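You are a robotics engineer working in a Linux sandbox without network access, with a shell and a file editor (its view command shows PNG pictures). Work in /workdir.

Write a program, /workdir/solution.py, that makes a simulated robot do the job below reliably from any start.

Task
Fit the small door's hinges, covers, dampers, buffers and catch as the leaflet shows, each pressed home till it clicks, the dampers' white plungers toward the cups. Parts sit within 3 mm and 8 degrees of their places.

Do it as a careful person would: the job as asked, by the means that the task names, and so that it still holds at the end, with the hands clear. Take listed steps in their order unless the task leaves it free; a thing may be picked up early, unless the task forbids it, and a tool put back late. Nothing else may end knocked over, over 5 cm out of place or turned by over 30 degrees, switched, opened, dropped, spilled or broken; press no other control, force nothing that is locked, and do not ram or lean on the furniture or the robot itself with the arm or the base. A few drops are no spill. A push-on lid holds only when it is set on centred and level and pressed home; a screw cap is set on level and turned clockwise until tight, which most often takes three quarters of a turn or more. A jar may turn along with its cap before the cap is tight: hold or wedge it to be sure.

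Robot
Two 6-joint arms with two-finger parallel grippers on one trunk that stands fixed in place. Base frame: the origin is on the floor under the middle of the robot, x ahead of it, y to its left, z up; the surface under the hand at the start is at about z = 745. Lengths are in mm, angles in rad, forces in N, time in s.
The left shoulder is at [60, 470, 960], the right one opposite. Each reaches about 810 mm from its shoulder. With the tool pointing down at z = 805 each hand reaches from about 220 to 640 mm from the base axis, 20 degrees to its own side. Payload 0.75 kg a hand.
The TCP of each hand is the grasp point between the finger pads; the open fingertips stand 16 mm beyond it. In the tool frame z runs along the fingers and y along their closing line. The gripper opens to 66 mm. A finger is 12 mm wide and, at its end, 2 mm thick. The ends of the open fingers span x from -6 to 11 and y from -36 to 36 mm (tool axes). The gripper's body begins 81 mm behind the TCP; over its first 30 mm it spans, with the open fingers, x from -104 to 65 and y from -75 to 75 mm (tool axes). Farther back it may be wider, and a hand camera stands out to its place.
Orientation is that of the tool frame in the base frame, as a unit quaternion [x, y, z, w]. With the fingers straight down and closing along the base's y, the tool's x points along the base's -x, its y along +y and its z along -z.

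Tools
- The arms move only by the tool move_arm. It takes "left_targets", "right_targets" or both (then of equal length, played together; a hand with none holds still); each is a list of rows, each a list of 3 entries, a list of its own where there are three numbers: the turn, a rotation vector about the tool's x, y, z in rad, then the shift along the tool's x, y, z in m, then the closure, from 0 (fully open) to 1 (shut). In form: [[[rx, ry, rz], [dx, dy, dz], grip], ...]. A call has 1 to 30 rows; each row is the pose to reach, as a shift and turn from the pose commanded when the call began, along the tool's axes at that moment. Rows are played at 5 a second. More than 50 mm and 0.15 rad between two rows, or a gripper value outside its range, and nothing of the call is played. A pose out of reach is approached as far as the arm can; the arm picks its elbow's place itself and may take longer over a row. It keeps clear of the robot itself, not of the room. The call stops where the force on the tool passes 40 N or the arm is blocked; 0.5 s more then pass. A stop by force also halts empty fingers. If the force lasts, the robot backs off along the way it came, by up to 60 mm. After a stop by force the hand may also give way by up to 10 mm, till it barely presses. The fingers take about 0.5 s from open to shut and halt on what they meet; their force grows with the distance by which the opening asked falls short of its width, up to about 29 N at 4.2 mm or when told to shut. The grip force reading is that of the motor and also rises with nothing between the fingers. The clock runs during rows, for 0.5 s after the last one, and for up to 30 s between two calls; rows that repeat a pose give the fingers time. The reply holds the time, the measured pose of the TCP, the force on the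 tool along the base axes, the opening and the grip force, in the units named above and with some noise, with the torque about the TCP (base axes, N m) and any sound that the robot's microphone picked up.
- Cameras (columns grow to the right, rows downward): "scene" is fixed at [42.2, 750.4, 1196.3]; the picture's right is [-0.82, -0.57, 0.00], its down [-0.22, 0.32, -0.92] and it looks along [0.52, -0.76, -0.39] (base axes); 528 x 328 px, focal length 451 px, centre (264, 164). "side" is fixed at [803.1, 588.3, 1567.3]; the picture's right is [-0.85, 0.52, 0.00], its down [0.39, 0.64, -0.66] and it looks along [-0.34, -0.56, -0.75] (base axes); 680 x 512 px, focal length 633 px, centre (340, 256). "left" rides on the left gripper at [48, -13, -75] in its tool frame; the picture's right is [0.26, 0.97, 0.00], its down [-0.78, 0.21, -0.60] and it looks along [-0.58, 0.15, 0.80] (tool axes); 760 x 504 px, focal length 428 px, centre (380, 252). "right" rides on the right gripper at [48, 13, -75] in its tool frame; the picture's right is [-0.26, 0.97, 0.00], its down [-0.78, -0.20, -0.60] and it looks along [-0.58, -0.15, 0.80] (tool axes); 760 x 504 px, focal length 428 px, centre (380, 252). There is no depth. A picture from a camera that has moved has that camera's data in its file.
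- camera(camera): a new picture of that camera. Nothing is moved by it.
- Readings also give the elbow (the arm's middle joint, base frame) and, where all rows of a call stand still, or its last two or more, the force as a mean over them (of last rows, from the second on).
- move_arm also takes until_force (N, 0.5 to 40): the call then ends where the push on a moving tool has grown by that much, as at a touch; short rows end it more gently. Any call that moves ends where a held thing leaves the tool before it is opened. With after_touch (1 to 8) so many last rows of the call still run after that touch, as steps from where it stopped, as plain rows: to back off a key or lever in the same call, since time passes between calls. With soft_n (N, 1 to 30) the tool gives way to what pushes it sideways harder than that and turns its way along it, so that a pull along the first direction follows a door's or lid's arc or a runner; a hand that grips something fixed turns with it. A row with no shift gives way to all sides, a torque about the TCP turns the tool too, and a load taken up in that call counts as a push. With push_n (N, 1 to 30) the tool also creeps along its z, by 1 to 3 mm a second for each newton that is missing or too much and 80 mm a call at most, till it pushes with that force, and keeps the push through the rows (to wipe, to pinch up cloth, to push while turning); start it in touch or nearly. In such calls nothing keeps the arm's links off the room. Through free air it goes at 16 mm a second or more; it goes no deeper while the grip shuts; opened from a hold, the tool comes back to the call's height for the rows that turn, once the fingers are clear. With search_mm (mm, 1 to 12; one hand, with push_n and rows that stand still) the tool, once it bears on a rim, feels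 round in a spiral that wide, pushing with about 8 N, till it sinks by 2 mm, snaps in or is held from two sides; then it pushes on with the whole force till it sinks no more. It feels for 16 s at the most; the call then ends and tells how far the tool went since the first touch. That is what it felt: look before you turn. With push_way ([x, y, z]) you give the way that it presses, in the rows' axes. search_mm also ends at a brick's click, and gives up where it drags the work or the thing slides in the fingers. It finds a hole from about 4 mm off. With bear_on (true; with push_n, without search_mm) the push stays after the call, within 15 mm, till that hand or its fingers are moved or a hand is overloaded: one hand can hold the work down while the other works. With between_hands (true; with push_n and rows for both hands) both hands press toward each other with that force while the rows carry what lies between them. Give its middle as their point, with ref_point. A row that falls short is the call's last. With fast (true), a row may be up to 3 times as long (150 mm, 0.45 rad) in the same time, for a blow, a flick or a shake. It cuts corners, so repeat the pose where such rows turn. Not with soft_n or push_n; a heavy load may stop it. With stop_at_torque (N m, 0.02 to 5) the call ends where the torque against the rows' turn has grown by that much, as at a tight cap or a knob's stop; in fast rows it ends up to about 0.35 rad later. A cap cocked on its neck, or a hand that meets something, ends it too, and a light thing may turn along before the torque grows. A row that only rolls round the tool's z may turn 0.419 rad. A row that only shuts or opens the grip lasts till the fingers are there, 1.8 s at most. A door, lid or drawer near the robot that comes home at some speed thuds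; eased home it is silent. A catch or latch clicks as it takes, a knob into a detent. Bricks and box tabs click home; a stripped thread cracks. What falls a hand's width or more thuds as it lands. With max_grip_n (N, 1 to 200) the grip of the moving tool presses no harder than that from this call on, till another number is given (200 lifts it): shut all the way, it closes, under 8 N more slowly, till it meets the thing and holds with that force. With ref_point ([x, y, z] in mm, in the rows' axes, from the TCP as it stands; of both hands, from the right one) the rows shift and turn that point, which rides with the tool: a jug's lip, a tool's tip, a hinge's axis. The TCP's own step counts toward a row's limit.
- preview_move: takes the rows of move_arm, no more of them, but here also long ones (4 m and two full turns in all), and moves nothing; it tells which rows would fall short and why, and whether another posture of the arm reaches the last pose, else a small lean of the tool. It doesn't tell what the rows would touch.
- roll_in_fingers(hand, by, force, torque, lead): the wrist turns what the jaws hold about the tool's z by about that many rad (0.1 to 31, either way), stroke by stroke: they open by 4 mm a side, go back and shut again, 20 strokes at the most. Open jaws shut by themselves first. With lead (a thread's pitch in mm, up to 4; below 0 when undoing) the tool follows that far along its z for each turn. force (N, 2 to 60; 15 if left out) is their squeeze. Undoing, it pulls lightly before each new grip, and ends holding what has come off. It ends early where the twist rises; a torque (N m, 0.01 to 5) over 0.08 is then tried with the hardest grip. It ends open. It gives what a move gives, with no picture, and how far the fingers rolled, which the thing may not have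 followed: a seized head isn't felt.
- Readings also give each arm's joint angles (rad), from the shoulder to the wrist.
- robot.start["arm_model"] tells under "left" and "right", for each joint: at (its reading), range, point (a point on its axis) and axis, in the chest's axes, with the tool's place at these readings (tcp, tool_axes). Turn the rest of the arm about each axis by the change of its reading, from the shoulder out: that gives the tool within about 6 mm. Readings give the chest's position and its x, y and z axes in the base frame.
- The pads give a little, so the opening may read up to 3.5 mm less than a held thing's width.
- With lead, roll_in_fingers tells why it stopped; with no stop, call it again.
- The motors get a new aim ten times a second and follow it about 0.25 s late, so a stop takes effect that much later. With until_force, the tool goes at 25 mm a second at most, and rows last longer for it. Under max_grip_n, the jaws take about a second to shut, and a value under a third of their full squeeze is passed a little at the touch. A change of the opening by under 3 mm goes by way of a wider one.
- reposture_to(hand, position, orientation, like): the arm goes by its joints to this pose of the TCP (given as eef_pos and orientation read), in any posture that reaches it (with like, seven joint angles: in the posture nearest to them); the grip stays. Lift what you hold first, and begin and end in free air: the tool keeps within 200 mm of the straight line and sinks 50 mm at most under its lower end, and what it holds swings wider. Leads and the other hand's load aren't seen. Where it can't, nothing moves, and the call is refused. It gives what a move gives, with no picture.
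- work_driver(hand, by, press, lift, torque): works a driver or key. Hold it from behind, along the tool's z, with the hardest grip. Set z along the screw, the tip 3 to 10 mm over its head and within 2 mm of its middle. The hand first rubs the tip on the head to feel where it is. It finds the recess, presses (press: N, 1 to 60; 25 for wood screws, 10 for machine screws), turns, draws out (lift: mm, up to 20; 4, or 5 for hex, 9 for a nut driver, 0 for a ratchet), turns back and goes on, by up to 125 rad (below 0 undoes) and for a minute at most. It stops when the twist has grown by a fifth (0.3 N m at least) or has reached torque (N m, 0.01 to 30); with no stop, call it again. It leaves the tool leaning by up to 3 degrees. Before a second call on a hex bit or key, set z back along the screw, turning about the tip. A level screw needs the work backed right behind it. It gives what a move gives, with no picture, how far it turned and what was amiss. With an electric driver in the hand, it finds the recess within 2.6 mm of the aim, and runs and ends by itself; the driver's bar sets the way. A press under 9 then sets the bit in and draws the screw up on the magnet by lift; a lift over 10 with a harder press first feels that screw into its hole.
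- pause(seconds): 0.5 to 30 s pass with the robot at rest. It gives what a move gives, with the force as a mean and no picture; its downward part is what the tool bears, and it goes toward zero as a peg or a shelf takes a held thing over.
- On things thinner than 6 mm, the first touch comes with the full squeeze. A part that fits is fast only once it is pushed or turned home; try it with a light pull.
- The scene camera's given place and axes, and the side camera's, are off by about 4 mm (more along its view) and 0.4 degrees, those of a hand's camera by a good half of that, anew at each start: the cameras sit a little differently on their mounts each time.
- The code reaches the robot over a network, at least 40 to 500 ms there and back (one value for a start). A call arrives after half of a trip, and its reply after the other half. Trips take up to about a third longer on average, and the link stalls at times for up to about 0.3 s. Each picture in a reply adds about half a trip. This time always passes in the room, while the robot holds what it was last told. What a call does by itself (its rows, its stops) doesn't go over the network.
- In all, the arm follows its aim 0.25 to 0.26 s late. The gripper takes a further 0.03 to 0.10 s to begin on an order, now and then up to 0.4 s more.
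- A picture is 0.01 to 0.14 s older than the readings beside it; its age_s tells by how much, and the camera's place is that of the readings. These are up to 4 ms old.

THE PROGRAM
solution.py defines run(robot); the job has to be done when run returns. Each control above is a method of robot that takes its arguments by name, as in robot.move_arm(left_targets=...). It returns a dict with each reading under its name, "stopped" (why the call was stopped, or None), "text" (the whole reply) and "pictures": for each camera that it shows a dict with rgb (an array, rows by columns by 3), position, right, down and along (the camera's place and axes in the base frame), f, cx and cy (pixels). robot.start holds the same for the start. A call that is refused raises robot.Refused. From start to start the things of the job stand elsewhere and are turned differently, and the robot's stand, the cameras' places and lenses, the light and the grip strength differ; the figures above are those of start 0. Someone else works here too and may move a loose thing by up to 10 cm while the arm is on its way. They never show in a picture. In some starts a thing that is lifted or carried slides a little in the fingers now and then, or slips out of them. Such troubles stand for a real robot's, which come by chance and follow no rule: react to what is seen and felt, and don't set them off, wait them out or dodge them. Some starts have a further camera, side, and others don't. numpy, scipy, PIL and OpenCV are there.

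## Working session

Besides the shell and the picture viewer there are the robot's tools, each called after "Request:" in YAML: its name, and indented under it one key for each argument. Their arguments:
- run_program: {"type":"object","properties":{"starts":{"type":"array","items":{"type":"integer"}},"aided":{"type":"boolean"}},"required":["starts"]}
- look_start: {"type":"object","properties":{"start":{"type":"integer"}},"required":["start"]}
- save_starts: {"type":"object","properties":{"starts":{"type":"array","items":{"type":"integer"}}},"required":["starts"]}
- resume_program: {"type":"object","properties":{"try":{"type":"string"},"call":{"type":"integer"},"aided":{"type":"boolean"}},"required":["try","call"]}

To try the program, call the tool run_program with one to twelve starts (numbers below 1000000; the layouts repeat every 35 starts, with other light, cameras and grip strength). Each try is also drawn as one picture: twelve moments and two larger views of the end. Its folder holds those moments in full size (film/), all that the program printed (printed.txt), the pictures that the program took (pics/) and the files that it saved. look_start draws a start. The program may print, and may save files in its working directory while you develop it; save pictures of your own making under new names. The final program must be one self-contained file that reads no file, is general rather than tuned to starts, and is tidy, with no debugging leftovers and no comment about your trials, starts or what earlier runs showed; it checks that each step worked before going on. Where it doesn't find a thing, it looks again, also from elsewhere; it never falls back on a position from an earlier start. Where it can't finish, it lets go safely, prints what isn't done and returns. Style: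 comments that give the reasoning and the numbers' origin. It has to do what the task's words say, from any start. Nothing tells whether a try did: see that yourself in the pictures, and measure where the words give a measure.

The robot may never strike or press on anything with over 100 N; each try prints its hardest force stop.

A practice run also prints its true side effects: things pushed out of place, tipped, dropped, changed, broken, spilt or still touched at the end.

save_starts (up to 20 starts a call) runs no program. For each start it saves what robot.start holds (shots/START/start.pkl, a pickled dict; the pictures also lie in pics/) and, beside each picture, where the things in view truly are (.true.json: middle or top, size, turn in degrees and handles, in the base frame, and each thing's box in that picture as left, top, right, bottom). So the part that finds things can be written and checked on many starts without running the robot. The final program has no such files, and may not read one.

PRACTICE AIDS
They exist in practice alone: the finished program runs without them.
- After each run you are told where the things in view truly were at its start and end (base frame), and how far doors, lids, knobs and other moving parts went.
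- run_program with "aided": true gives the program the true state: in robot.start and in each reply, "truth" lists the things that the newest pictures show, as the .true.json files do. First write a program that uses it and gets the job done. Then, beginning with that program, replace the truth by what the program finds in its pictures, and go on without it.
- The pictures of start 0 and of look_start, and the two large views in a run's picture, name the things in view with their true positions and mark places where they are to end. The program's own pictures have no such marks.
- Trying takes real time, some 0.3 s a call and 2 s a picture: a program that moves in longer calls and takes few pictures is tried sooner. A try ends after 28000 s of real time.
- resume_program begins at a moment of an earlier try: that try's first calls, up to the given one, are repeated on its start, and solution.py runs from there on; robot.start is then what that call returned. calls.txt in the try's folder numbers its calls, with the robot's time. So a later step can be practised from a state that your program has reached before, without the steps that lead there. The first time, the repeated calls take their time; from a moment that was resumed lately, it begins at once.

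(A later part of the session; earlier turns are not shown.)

```bash
cd /workdir; wc -l src/*.py dev/*.py; ls runs | tail -30
```

```text
  180 src/a_geom.py
  179 src/b_models.py
  230 src/c_view.py
  196 src/d_arm.py
  123 src/e_parts.py
   16 dev/ba.py
   17 dev/cal6.py
   32 dev/cal6b.py
   24 dev/cover.py
    9 dev/crop.py
   15 dev/dq.py
  131 dev/eng.py
   33 dev/ex.py
   32 dev/ex2.py
   45 dev/exp1.py
   18 dev/fing.py
   38 dev/fing2.py
   66 dev/jigba.py
   14 dev/jigba2.py
   35 dev/kin.py
   43 dev/lib.py
   33 dev/ortho.py
   54 dev/partba.py
   42 dev/parts.py
   12 dev/pm.py
    7 dev/t.py
   11 dev/ts.py
 1635 total
003_start30
004_start0
005_start0
006_start0
007_start5
008_start1
008_start11
008_start17
008_start2
008_start20
008_start23
008_start25
008_start28
008_start3
008_start4
008_start6
008_start9
```

```bash
cd /workdir; cat src/a_geom.py src/b_models.py
```

```text
import itertools

import cv2
import numpy as np
from scipy.spatial import ConvexHull

HANDS = ('left', 'right')
X, Y, Z = np.eye(3)


# ---------------------------------------------------------------- geometry

def rot(vector):
    return cv2.Rodrigues(np.array(vector, float))[0]


def turn(axis, degrees):
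    return rot(np.asarray(axis) * np.radians(degrees))


def rotvec(R):
    return cv2.Rodrigues(np.ascontiguousarray(R))[0].ravel()


def pose(R=np.eye(3), p=(0, 0, 0)):
    T = np.eye(4)
    T[:3, :3], T[:3, 3] = R, p
    return T


def shift(*p):
    return pose(p=np.ravel(p))


def inv(T):
    return pose(T[:3, :3].T, -T[:3, :3].T @ T[:3, 3])


def twist(x):
    """Pose from six numbers: a rotation vector, then a shift."""
    return pose(rot(x[:3]), x[3:])


def untwist(T):
    return np.r_[rotvec(T[:3, :3]), T[:3, 3]]


def adjoint(T):
    """Carries a small twist from T's own frame into its parent frame."""
    A = np.zeros((6, 6))
    A[:3, :3] = A[3:, 3:] = T[:3, :3]
    A[3:, :3] = np.cross(T[:3, 3], T[:3, :3].T).T
    return A


def apply(T, points):
    return points @ T[:3, :3].T + T[:3, 3]


def norm(v):
    return np.sqrt(np.square(v).sum(-1))


def unit(v):
    return v / np.maximum(norm(v), 1e-9)[..., None]


def angle(a, b):
    return np.degrees(np.arccos(np.clip(unit(a) @ unit(b), -1, 1)))


def spread(degrees, mm):
    """Covariance of a twist; each argument is one number or three."""
    return np.diag(np.r_[np.radians(degrees) * np.ones(3), mm * np.ones(3)] ** 2)


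def frame(z, x):
    """Rotation with this z axis and its x axis as near to x as can be."""
    z = unit(np.array(z, float))
    y = unit(np.cross(z, x))
    return np.c_[np.cross(y, z), y, z]


def box(x0, x1, y0, y1, z0, z1):
    return np.array(list(itertools.product((x0, x1), (y0, y1), (z0, z1))), float)


def circle(x, y, z, r, n):
    a = np.arange(n) * 2 * np.pi / n
    return np.c_[x + r * np.cos(a), y + r * np.sin(a), np.full(n, z)]


def sphere(n):
    """n evenly spread directions."""
    z, a = np.linspace(1, -1, 2 * n + 1)[1::2], np.arange(n) * np.pi * (3 - 5 ** .5)
    return np.c_[np.sqrt(1 - z * z) * np.cos(a), np.sqrt(1 - z * z) * np.sin(a), z]


def lathe(x, y, profile, n=32):
    return np.vstack([circle(x, y, z, r, n) for r, z in profile])


def rounded(x0, x1, y0, y1, z0, z1, r, flat=False):
    """Corner points of a box with rounded edges (flat: only the upright ones)."""
    ways = [(1, 0, 0), (0, 1, 0), (1, 1, 0), (2.4, 1, 0), (1, 2.4, 0)]
    if not flat:
        ways += [(0, 0, 1), (1, 0, 1), (0, 1, 1), (1, 1, 1), (2.4, 0, 1), (1, 0, 2.4), (0, 1, 2.4), (0, 2.4, 1)]
    low, high = np.array([[x0, y0, z0], [x1, y1, z1]], float)
    half = (high - low) / 2 - [r, r, 0 if flat else r] + r * unit(np.array(ways, float))
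    return np.vstack([(low + high) / 2 + sign * half for sign in box(-1, 1, -1, 1, -1, 1)])


class Shape:
    """Convex solids, and the edges that a camera sees on them.

    An edge sample is a row of 13: its point, its step along the edge, the way
    toward its brighter side (or 0), the side it is seen from (or 0), its weight.
    """

    def __init__(self):
        self.solids, self.planes, self.outlined = [], [], []
        self.marks = np.zeros((0, 13))

    def solid(self, points, outlined=False):
        hull = ConvexHull(points)
        distinct = np.unique(hull.equations.round(3), axis=0, return_index=True)[1]
        self.solids.append(points[hull.vertices])
        self.planes.append(hull.equations[distinct])
        if outlined:
            self.outlined.append(self.solids[-1])

    def line(self, a, b, bright=(0, 0, 0), seen=(0, 0, 0), step=2.5, weight=1.):
        a, b = np.array(a, float), np.array(b, float)
        n = max(2, int(norm(b - a) / step))
        points = a + (np.arange(n)[:, None] + .5) / n * (b - a)
        rest = np.tile(np.r_[(b - a) / n, bright, seen, weight], (n, 1))
        self.marks = np.r_[self.marks, np.c_[points, rest]]

    def ring(self, x, y, z, r, bright=1):
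        n = int(8 + 1.8 * r)
        out = circle(0, 0, 0, 1, n)
        along = np.cross(Z, out) * 2 * np.pi * r / n
        self.marks = np.r_[self.marks, np.c_[out * r + [x, y, z], along, out * bright, 0 * out, np.ones(n)]]

    def hides(self, points, eye, slack=.25):
        """Which sight lines from the points to the eye pass through a solid."""
        hidden = np.zeros(len(points), bool)
        ray = eye - points
        length2 = np.square(ray).sum(1)
        for corners, planes in zip(self.solids, self.planes):
            middle = corners.mean(0)
            t = np.clip(((middle - points) * ray).sum(1) / length2, 0, 1)
            near = norm(points + t[:, None] * ray - middle) < norm(corners - middle).max()
            i = np.nonzero(near & ~hidden)[0]
            if len(i):
                rate = ray[i] @ planes[:, :3].T + 1e-9
                t = -(points[i] @ planes[:, :3].T + planes[:, 3] + slack) / rate
                hidden[i] = np.where(rate < 0, t, 0).max(1, initial=0) < np.where(rate > 0, t, 1).min(1)
        return hidden

    def edges(self, T, focal, spacing):
        """Edge samples for the shape at pose T in a camera's frame."""
        eye = inv(T)[:3, 3]
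        rows = [self.marks[((eye - self.marks[:, :3]) * self.marks[:, 9:12]).sum(1) >= 0]]
        for corners in self.outlined:
            seen = apply(T, corners)
            if seen[:, 2].min() < 8:
                continue
            flat = focal * seen[:, :2] / seen[:, 2:]
            first = cv2.convexHull(flat.astype('f4'), returnPoints=False)[:, 0]
            second = np.roll(first, -1)
            length = norm(flat[second] - flat[first])
            ends = np.r_[0, np.cumsum(length)]
            n = max(8, int(ends[-1] / spacing))
            at = (np.arange(n) + .5) * ends[-1] / n
            j = np.searchsorted(ends, at) - 1
            way = (corners[second[j]] - corners[first[j]]) / length[j, None]
            points = corners[first[j]] + way * (at - ends[j])[:, None]
            rows.append(np.c_[points, way * ends[-1] / n, np.zeros((n, 6)), np.ones(n)])
        return np.vstack(rows)


# ------------------------------------------------------------------ models
# All sizes were measured from hand-camera pictures. The jig's frame has its
# origin in the middle of the door's top, x away from the robot and z up.

TABLE, BOARD = -31., -19.
CUP_X, CUP_Y = -72.5, 110.
JIG_BLOCKS = [(-95, 95, -180, 180, 0), (59, 89, -260, -230, -7)] + [
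    (x0, x1, side * y - half, side * y + half, top) for side in (-1, 1) for x0, x1, y, half, top in (
        (-94, -42.1, 245, 36, -6),            # hinge nest
        (-145.6, -134.2, 245, 8, 6),          # rest for the hinge's arm
        (-107.7, -68.3, 325, 8.3, -8),        # damper rail
        (-20, 3.8, 325, 12, -9))]             # buffer block
JIG_BOXES = [b[:4] + (BOARD, b[4]) for b in JIG_BLOCKS] + [(-172, 105.4, -359.4, 359.4, TABLE, BOARD)] + [
    (*sorted((sx * 61, sx * 103.7)), *sorted((sy * 146, sy * 190.7)), BOARD, -9.2)   # corner blocks
    for sx in (-1, 1) for sy in (-1, 1)] + [
    (11.4, 21.4, y - 24, y + 24, BOARD, -8.5) for y in (-245, 245)]                  # cover rails
# x, distance from the middle line, top and radius; the catch's block (x = 74) is on the right side only.
JIG_HOLES = [(CUP_X, CUP_Y, 0, 17.5), (-63, 87.5, 0, 4.1), (-63, 132.5, 0, 4.1), (73, 155, 0, 3.7), (73, 0, 0, 5.6),
             (-68.1, 245, -6, 18.1), (-58.6, 222.5, -6, 4.75), (-58.6, 267.5, -6, 4.75), (-8.1, 325, -9, 4.2),
             (74, 245, -7, 6.2)]


def jig_shape():
    shape = Shape()
    for size in JIG_BOXES:
        shape.solid(box(*size))

    def rim(x0, x1, y0, y1, z):
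        corners = np.array([[x0, y0, z], [x1, y0, z], [x1, y1, z], [x0, y1, z]], float)
        return [(a, b, np.cross(unit(b - a), Z)) for a, b in zip(corners, np.roll(corners, -1, 0))]

    for block in JIG_BLOCKS:
        for a, b, out in rim(*block):
            shape.line(a, b, -out, step=3)
    for a, b, out in rim(-172, 105.4, -359.4, 359.4, BOARD):
        shape.line(a, b, out, -out, 6, .5)
        shape.line(a, b, -out, out, 6, .5)
    for a, b, out in rim(-42.8, 42.8, -128, 128, 0):      # the door's sunk panel
        shape.line(a, b, out, -out, 4, .5)
    for x, y, z, r in JIG_HOLES:
        for side in {y, -y} if x != 74 else {-y}:
            shape.ring(x, side, z, r)
    for s in (-1, 1):
        for t in (-1, 1):
            corner = [t * 103.7, s * 190.7, -9.2]
            shape.line([t * 103.7, s * 146, -9.2], corner, -t * X)
            shape.line([t * 61, s * 190.7, -9.2], corner, -s * Y)
    return shape


JIG = jig_shape()
FINGER_TIP = 15.      # how far the fingers reach along the tool's z


def finger_section(z):
    """A finger is a wedge: its x range, and its inner and outer y, at this tool z."""
    back = FINGER_TIP - z
    return -1.4 - .355 * back, 8.6 + .198 * back, -.26 + .1 * back, 1.57 + .45 * back


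def finger_shape(opening):
    shape = Shape()
    for s in (-1, 1):
        def corners(z):
            x0, x1, inner, outer = finger_section(z)
            return np.array([[x, s * (opening / 2 + y), z] for y in (inner, outer) for x in (x0, x1)])

        tip, root = corners(FINGER_TIP), corners(-37)
        shape.solid(np.r_[tip, corners(-62)])
        shape.solid(lathe(17.5, -52, [(11, s * (opening / 2 + y)) for y in (5, 30)], 12)[:, [0, 2, 1]])
        shape.line(tip[0], tip[1], Z, step=1)
        shape.line(tip[1], tip[3], Z)
        shape.line(tip[0], root[0], -X, -s * Y, 1.8)
        shape.line(tip[3], root[3], s * Y, step=1.8)
        shape.line(tip[1], root[1], seen=-s * Y, weight=.5)
        for x in (9.27, -9.77):       # the window in the inner face
            shape.line([2.5, s * (opening / 2 + 1.5), -2.8], [x, root[0, 1], -37], seen=-s * Y, weight=.5)
    return shape


def leaflet_shape():
    """The card's outline and printed grid; its frame lies in its face, at the middle of its foot."""
    shape = Shape()
    for s in (-1, 1):
        for y, low, high in ((210, 5, 307), (201, 14, 275), (100.5, 14, 275), (0, 14, 275)):
            for t in (-1, 1):
                shape.line([0, t * y, low], [0, t * y, high], s * Y, step=10)
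        for half, z in ((210, 5), (201, 14), (201, 144.5), (201, 275), (210, 307)):
            shape.line([0, -half, z], [0, half, z], s * Z, step=10)
    return shape


class Kind:
    """A kind of part. Its frame has z up and z = 0 where it bears on its seat."""

    def __init__(self, name, solids, rings, boxes, rests, axial=False):
        self.name, self.boxes, self.axial = name, np.array(boxes, float), axial
        self.shape = Shape()
        for points in solids:
            self.shape.solid(points, outlined=True)
        for ring in rings:
            self.shape.ring(*ring)
        self.corners = np.vstack(self.shape.solids)
        self.middle = (self.corners.min(0) + self.corners.max(0)) / 2
        self.radius = norm(self.corners - self.middle).max()
        # The directions that may point up: those of its usual rests, and all others 15 degrees apart.
        self.rests = unit(np.array(rests, float))
        ups = [turn(Y, tilt)[2] for tilt in range(15, 180, 15)] if axial else sphere(180)
        self.turns = np.array([turn(Z, yaw) @ frame(up, [1, .01, .02]).T
                               for up in np.r_[self.rests, ups] for yaw in range(0, 360, 15)])
        self.templates = None

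    def outlines(self, directions):
        """For each direction of view: 64 edge points about the middle, and their tangents."""
        ways = sphere(240)
        if self.templates is None:
            self.templates = []
            for way in ways:
                T = inv(pose(frame(-way, [1, .01, .02]), self.middle + 250 * way))
                rows = self.shape.edges(T, 250, self.radius / 25)
                rows = rows[~self.shape.hides(rows[:, :3], inv(T)[:3, 3])]
                length = np.cumsum(norm(np.cross(rows[:, 3:6], way)))
                self.templates.append(rows[np.searchsorted(length, (np.arange(64) + .5) / 64 * length[-1]), :6])
            self.templates = np.array(self.templates) - np.r_[self.middle, 0, 0, 0]
        rows = self.templates[(directions @ ways.T).argmax(1)]
        return rows[..., :3], rows[..., 3:]


# The hinge's origin is the middle of its cup; its arm runs toward -x.
HINGE = Kind(
    'hinge',
    [lathe(0, 0, [(16.5, -11.5), (17.3, -10), (17.3, 0)]), rounded(1.1, 17.55, -31, 31, 0, 1.5, 4.6, flat=True),
     rounded(-77.8, -6.85, -8.85, 8.85, 12, 25.8, 1.5), rounded(-10, -3, -6, 6, -5, 21, 2.5)] +
    [lathe(9.5, y, [(2.9, -10.4), (3.9, -8.4), (3.9, 0)], 16) for y in (-22.5, 22.5)],
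    [(9.5, -22.5, 1.5, 3.25), (9.5, 22.5, 1.5, 3.25), (-70.5, 0, 25.8, 4.15, 0), (-20.5, 0, 25.8, 4.15, 0)],
    [(-17.3, 17.3, -10, 10, -11.5, 0), (-11, 11, -17.3, 17.3, -11.5, 0), (1.1, 17.55, -31, 31, 0, 1.5),
     (5.6, 13.4, -26.4, 26.4, -10.4, 0), (-77.8, -6.85, -8.85, 8.85, 12, 26.5), (-10, -1, -6, 6, 0, 21)],
    [(0, 0, 1), (.36, 0, .93), (.52, 0, .86)])
COVER = Kind(
    'cover',
    [rounded(-9.1, 9.1, -34, 34, 0, 3.8, 1.5)] + [box(-6, 6, s * 31.7, s * 34, -3.2, .5) for s in (-1, 1)],
    [], [(-9.1, 9.1, -34, 34, 0, 3.8)], [Z, -Z])
# The damper's plunger points along +x; two skirts clasp the hinge's arm.
DAMPER = Kind(
    'damper',
    [rounded(-20, 20, -12.2, 12.2, 0, 13.2, 3),
     lathe(0, 7.75, [(3.7, 19), (3.7, 31), (2.9, 32)], 16)[:, [2, 0, 1]]] +
    [np.array([[x, s * y, z] for x in (-13.8, 13.8)
               for y, z in ((12.2, 2), (12.2, -7.8), (10.6, -7.8), (9.5, -5.3), (9.5, 2))]) for s in (-1, 1)],
    [], [(-20, 20, -12.2, 12.2, 0, 13.2), (20, 32, -3.7, 3.7, 4, 11.5), (-13.8, 13.8, -12.2, 12.2, -7.8, 0)],
    [Z, -Z, Y, -Y, X])
BUFFER = Kind(
    'buffer',
    [lathe(0, 0, [(6.73, 0), (6.73, 8.05), (5.2, 9.6)]), lathe(0, 0, [(2.95, -7.9), (3.65, -6.4), (3.65, 0)], 20)],
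    [], [(-6.73, 6.73, -6.73, 6.73, 0, 9.6), (-3.65, 3.65, -3.65, 3.65, -7.9, 0)], [Z, -Z], axial=True)
CATCH = Kind(
    'catch',
    [lathe(0, 0, [(10.42, 0), (10.42, 7.6), (9.8, 8.2)]), lathe(0, 0, [(4.5, -9.9), (5.6, -8.4), (5.6, 0)], 20)],
    [(0, 0, 8.4, 7.8)], [(-10.42, 10.42, -10.42, 10.42, 0, 8.4), (-5.6, 5.6, -5.6, 5.6, -9.9, 0)], [Z, -Z], axial=True)


def box_distance(points, boxes):
    """Signed distance from each point to the nearest of these boxes."""
    low, high = boxes[:, 0::2], boxes[:, 1::2]
    over = np.maximum(low - points[:, None], points[:, None] - high)
    return (norm(np.maximum(over, 0)) + np.minimum(over.max(2), 0)).min(1, initial=1e3)


def jig_distance(points):
    """Signed distance from each point to the jig and the table; only the four wide holes count."""
    boxes = np.array(JIG_BOXES)
    near = ((boxes[:, 0::2] < points.max(0) + 15) & (boxes[:, 1::2] > points.min(0) - 15)).all(1)
    distance = np.minimum(box_distance(points, boxes[near]), points[:, 2] - TABLE)
    for x, y, r, floor in ((CUP_X, CUP_Y, 17.5, -12.5), (-68.1, 245, 18.1, BOARD)):
        inside = r - np.hypot(points[:, 0] - x, np.abs(points[:, 1]) - y)
        distance = np.maximum(distance, np.minimum(inside, points[:, 2] - floor))
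    return distance
```

```bash
cd /workdir; cat src/c_view.py
```

```text
# ---------------------------------------------------------------- pictures

def robust(residual, scale):
    return 1 / (1 + (residual / scale) ** 2) ** 2


class View:
    """One picture, with the camera's pose in the jig's frame and that pose's covariance."""

    SPACING = 4.      # pixels between edge samples that count as independent

    def __init__(self, picture):
        self.rgb, self.focal = picture['rgb'], picture['f']
        self.centre = np.array([picture['cx'], picture['cy']]) - .5
        self.image = cv2.GaussianBlur(self.rgb.astype('f4'), (0, 0), .7)
        self.free = np.zeros(self.rgb.shape[:2], 'u1')      # pixels that may be measured
        self.free[4:-4, 4:-4] = 1
        self.pose = pose(frame(picture['along'], picture['right']), picture['position'])
        self.doubt = spread(.5, 5)
        self.blockers = []       # (shape, pose in the camera's frame) of what may stand in the way
        self.slopes = self.scenery = None

    def pixels(self, points):
        return self.focal * points[..., :2] / np.maximum(points[..., 2:], 1e-3) + self.centre

    def project(self, points):
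        return self.pixels(apply(inv(self.pose), points))

    def ray(self, pixel):
        return self.pose[:3, :3] @ unit(np.r_[pixel - self.centre, self.focal])

    def usable(self, pixels):
        height, width = self.free.shape
        return self.free[np.clip(pixels[..., 1] + .5, 0, height - 1).astype(int),
                         np.clip(pixels[..., 0] + .5, 0, width - 1).astype(int)] > 0

    def paint(self, canvas, shape, T, value=1, margin=0, to_canvas=lambda pixels: pixels):
        """Fills the outline of the shape, which stands at T in the camera's frame."""
        for corners in shape.solids:
            seen = apply(T, corners)
            if seen[:, 2].min() > 1:
                hull = cv2.convexHull((to_canvas(self.pixels(seen)) * 8).astype('i4'))
                cv2.fillConvexPoly(canvas, hull, value, cv2.LINE_8, 3)
                if margin:
                    cv2.polylines(canvas, [hull], True, value, 2 * margin, cv2.LINE_8, 3)

    def samples(self, shape, T, blockers=()):
        """The edge samples in sight: point, pixel, normal, whether that points to the bright side, weight."""
        rows = shape.edges(T, self.focal, self.SPACING)
        seen = apply(T, rows[:, :3])
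        rows = rows[(seen[:, 2] > 10) & self.usable(self.pixels(seen))]
        rows = rows[~shape.hides(rows[:, :3], inv(T)[:3, 3])]
        for other, place in blockers:
            rows = rows[~other.hides(apply(inv(place) @ T, rows[:, :3]), inv(place)[:3, 3], -.4)]
        seen = apply(T, rows[:, :3])
        pixel = self.pixels(seen)
        along = (self.pixels(seen + .01 * rows[:, 3:6] @ T[:3, :3].T) - pixel) * 100
        bright = self.pixels(seen + .01 * rows[:, 6:9] @ T[:3, :3].T) - pixel
        normal = unit(along[:, ::-1] * [1, -1])
        normal[(bright * normal).sum(1) < 0] *= -1
        weight = rows[:, 12] * np.minimum(norm(along) / self.SPACING, 1)
        return seen, pixel, normal, rows[:, 6:9].any(1), weight

    def find_edges(self, pixel, normal, signed, reach):
        """Offset along each normal to the likeliest edge within about reach pixels, and its contrast."""
        per_pixel = 2 if reach < 5 else 1
        steps = np.arange(-int(reach + 2.5) * per_pixel, int(reach + 2.5) * per_pixel + 1) / per_pixel
        spots = (pixel[:, None] + steps[:, None] * normal[:, None]).astype('f4')
        aside = (normal[:, ::-1] * [1, -1]).astype('f4')[:, None]
        colour = sum(cv2.remap(self.image, spots + d * aside, None, cv2.INTER_LINEAR,
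                               borderMode=cv2.BORDER_REPLICATE) for d in (-1.2, 0, 1.2)) / 3
        change = (colour[:, 2 * per_pixel:] - colour[:, :-2 * per_pixel]) / 2
        grey = change.mean(2)
        tint = 1.2 * norm(change - grey[..., None])
        contrast = np.where(signed[:, None] & (grey < 0), tint * (grey > -tint), np.hypot(grey, tint))
        contrast *= self.usable(spots[:, per_pixel:-per_pixel])
        before, here, after = contrast[:, :-2], contrast[:, 1:-1], contrast[:, 2:]
        steps = steps[per_pixel + 1:-per_pixel - 1]
        merit = ((here >= before) & (here > after)) * here / (here + 6) * np.exp(-.5 * (steps / (.8 * reach)) ** 2)
        best = np.arange(len(pixel)), merit.argmax(1)
        a, b, c = before[best], here[best], after[best]
        peak = np.clip(.5 * (a - c) / np.minimum(a - 2 * b + c, -1e-6), -.5, .5)
        return steps[best[1]] + peak / per_pixel, b * (merit[best] > 0)

    def measure(self, shape, T, reach, blockers=()):
        """Linear equations for a twist of the shape in the camera's frame.

        Gives their rows, their right sides (pixels), their weights, and the
        weight that they would have in all if every edge were found.
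        """
        seen, pixel, normal, signed, weight = self.samples(shape, T, blockers)
        if len(seen) == 0:
            return np.zeros((0, 6)), np.zeros(0), np.zeros(0), 0.
        offset, contrast = self.find_edges(pixel, normal, signed, reach)
        rate = np.c_[normal, -(normal * seen[:, :2]).sum(1) / seen[:, 2]] * self.focal / seen[:, 2:]
        return np.c_[np.cross(seen, rate), rate], offset, weight * contrast ** 2 / (contrast ** 2 + 9), weight.sum()

    def glance(self, seen, normal, weight):
        """Rough match of edge samples in many placings at once (placings x samples x 3)."""
        if self.slopes is None:
            grey = cv2.resize(self.image.mean(2), None, fx=.5, fy=.5, interpolation=cv2.INTER_AREA)
            free = cv2.resize(self.free.astype('f4'), grey.shape[::-1]) > .99
            gx, gy = cv2.Scharr(grey, -1, 1, 0) / 32, cv2.Scharr(grey, -1, 0, 1) / 32
            size = np.hypot(gx, gy) + 1e-6
            self.slopes = []
            for way in np.arange(12) * np.pi / 6:
                match = np.maximum((gx * np.cos(way) + gy * np.sin(way)) / size, 0) ** 8 * free / (1 + 36 / size ** 2)
                match = cv2.GaussianBlur(cv2.dilate(match.astype('f4'), np.ones((3, 3))), (0, 0), 1.5)
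                self.slopes.append((match - .7 * cv2.blur(match, (25, 25))) * free)
            self.slopes = np.array(self.slopes)
        pixel = np.clip(self.pixels(seen) / 2 + .25, 0, np.array(self.slopes.shape[:0:-1]) - 1).astype(int)
        way = np.round(np.arctan2(normal[:, 1], normal[:, 0]) * 6 / np.pi).astype(int) % 12
        return self.slopes[way, pixel[..., 1], pixel[..., 0]] @ weight

    def backdrop(self):
        """At half size: the point of the bare jig or table behind each pixel, and where they show edges themselves."""
        if self.scenery is None:
            rows, columns = np.mgrid[.5:self.free.shape[0]:2, .5:self.free.shape[1]:2]
            rays = np.dstack([columns - self.centre[0], rows - self.centre[1], np.full(rows.shape, self.focal)])
            rays, eye = rays @ self.pose[:3, :3].T + 1e-6, self.pose[:3, 3]
            depth = (TABLE - eye[2]) / np.minimum(rays[..., 2], -1)
            rates, face = (1 / rays).astype('f4').transpose(2, 0, 1).copy(), np.zeros(rows.shape, 'u1')
            for i, size in enumerate(JIG_BOXES):
                ends = [[rate * np.float32(end - at) for end in size[2 * k:2 * k + 2]]
                        for k, (rate, at) in enumerate(zip(rates, eye))]
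                entries = np.array([np.minimum(*pair) for pair in ends])
                entry = entries.max(0)
                hit = (entry > 0) & (entry < depth) & (entry < np.min([np.maximum(*pair) for pair in ends], 0))
                depth[hit], face[hit] = entry[hit], 3 * i + 1 + entries[:, hit].argmax(0)
            ground = eye + depth[..., None] * rays
            x, y = ground[..., 0], np.abs(ground[..., 1])
            face[(np.abs(x) < 42.8) & (y < 128) & (ground[..., 2] > -1)] = 255
            lines = cv2.morphologyEx(face, cv2.MORPH_GRADIENT, np.ones((3, 3))) > 0
            for hx, hy, top, r in JIG_HOLES:
                out = np.hypot(x - hx, y - hy) - r
                lines |= (np.abs(ground[..., 2] - top) < .5) & (out < 2 * depth) & (out > -5)
            lines |= (np.abs(x - 70) < 13) & (np.abs(ground[..., 1] - 280) < 72)      # lettering on the board
            self.scenery = ground, lines
        return self.scenery

    def crop(self, image, point, size, mm):
        """A square of a picture-sized (or half-sized) image round a point, at this many mm per pixel."""
        seen = apply(inv(self.pose), point)
        part = image.shape[1] / self.free.shape[1]
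        scale = mm * self.focal / seen[2] * part
        corner = (self.pixels(seen) + .5) * part - .5 - scale * (size - 1) / 2
        if scale > 1.3:
            image = cv2.GaussianBlur(image, (0, 0), .4 * scale)
        return cv2.warpAffine(image, np.c_[np.eye(2) * scale, corner], (size, size),
                              flags=cv2.INTER_LINEAR | cv2.WARP_INVERSE_MAP), scale

    def settle(self, shape, first, expected, doubt, reaches):
        """Fits the camera's pose to a shape, from a first guess and with a prior.

        Gives the weight of the edges that matched, their share of all, the pose,
        and the information that the picture alone holds about it.
        """
        prior, camera = np.linalg.inv(doubt), first
        for reach in reaches:
            rows, offset, weight, total = self.measure(shape, inv(camera), reach)
            error, step = untwist(inv(camera) @ expected), np.zeros(6)
            for scale in (1, .6, .4):
                weighted = rows.T * (.5 * weight * robust(offset - rows @ step, max(scale * reach, .9)))
                step = np.linalg.solve(weighted @ rows + prior, weighted @ offset - prior @ error)
            camera = camera @ inv(twist(step))
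        matched = weight @ np.exp(-.5 * ((offset - rows @ step) / .8) ** 2)
        return matched, matched / max(total, 1), camera, weighted @ rows

    def locate(self):
        """Fits the camera to the jig. While its pose is in much doubt, many turns of it are tried."""
        blur = np.sqrt(self.doubt.diagonal()[:3].max() + self.doubt.diagonal()[3:].max() / 250 ** 2)
        guesses, reaches = [self.pose], (6, 4, 2, 2)
        seen, _, normal, _, weight = self.samples(JIG, inv(self.pose))
        if blur * self.focal > 3 and len(seen) > 20:
            few = slice(None, None, max(1, len(seen) // 250))
            side = np.arange(-10, 11) * min(.012, blur / 3.5)
            turns = np.array(list(itertools.product(side, side, side[1::3])))
            score = self.glance(np.array([seen[few] @ rot(t).T for t in turns]), normal[few], weight[few])
            reaches = (12, 8) + reaches
            for _ in range(6 if blur > .015 else 2):
                best = turns[score.argmax()]
                score[np.abs((turns - best) * [1, 1, .4]).max(1) < .025] = -np.inf
                guesses.append(self.pose @ pose(rot(-best)))
        return max((self.settle(JIG, g, self.pose, self.doubt, reaches) for g in guesses), key=lambda fit: fit[0])


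def find_jig(pictures):
    """The jig's pose in the base frame, from the fixed cameras (to about 10 mm), or None."""
    views = [View(pictures[name]) for name in ('scene', 'side') if name in pictures]
    # Wherever both arms can work on it, on a table at the height that the task gives.
    middle = np.array([570, 0, 745 - TABLE])
    grid = np.array(list(itertools.product(range(-150, 151, 5), range(-220, 221, 5), [0])))
    guesses = []
    for yaw in range(-12, 13, 3):
        score = 0
        for view in views:
            seen, _, normal, _, weight = view.samples(JIG, inv(view.pose) @ pose(turn(Z, yaw), middle))
            few = slice(None, None, max(1, len(seen) // 300))
            if len(seen):
                score = score + view.glance(seen[few] + (grid @ view.pose[:3, :3])[:, None], normal[few], weight[few])
        guesses.append((np.max(score), pose(turn(Z, yaw), middle + grid[np.argmax(score)])))
    best = 0, None
    for _, jig in sorted(guesses, key=lambda guess: -guess[0])[:3]:
        fits = [v.settle(JIG, inv(jig) @ v.pose, inv(jig) @ v.pose, spread(1, 12), (6, 4, 3, 2, 2)) for v in views]
        matched = np.array([fit[0] for fit in fits])
        if matched.sum() > max(best[0], 40):
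            # The jig lies flat, so only its turn about the upright is kept.
            found = [untwist(view.pose @ inv(fit[2])) for view, fit in zip(views, fits)]
            best = matched.sum(), twist(matched @ found / matched.sum() * [0, 0, 1, 1, 1, 1])
    return best[1]


def find_leaflet(pictures, jig):
    """The pose of the leaflet's face in the jig's frame, or None. It leans back by 30 degrees behind the board."""
    card, best = leaflet_shape(), (0, None)
    views = [View(pictures[name]) for name in ('scene', 'side') if name in pictures]
    for view in views:
        view.pose = view.settle(JIG, inv(jig) @ view.pose, inv(jig) @ view.pose, spread(1, 12), (6, 4, 3, 2, 2))[2]
    grid = np.array(list(itertools.product(range(-40, 61, 3), range(-150, 151, 3), [0])))
    for yaw in range(-10, 11, 2):
        face, score = pose(turn(Z, yaw) @ turn(Y, 30), [145, 0, TABLE]), np.zeros(len(grid))
        for view in views:
            seen, _, normal, _, weight = view.samples(card, inv(view.pose) @ face)
            if (inv(face) @ view.pose)[0, 3] < -300:
                score += view.glance(seen[::3] + (grid @ view.pose[:3, :3])[:, None], normal[::3], weight[::3])
        if score.max() > max(best[0], 2):
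            best = score.max(), shift(grid[score.argmax()]) @ face
    return best[1]
```

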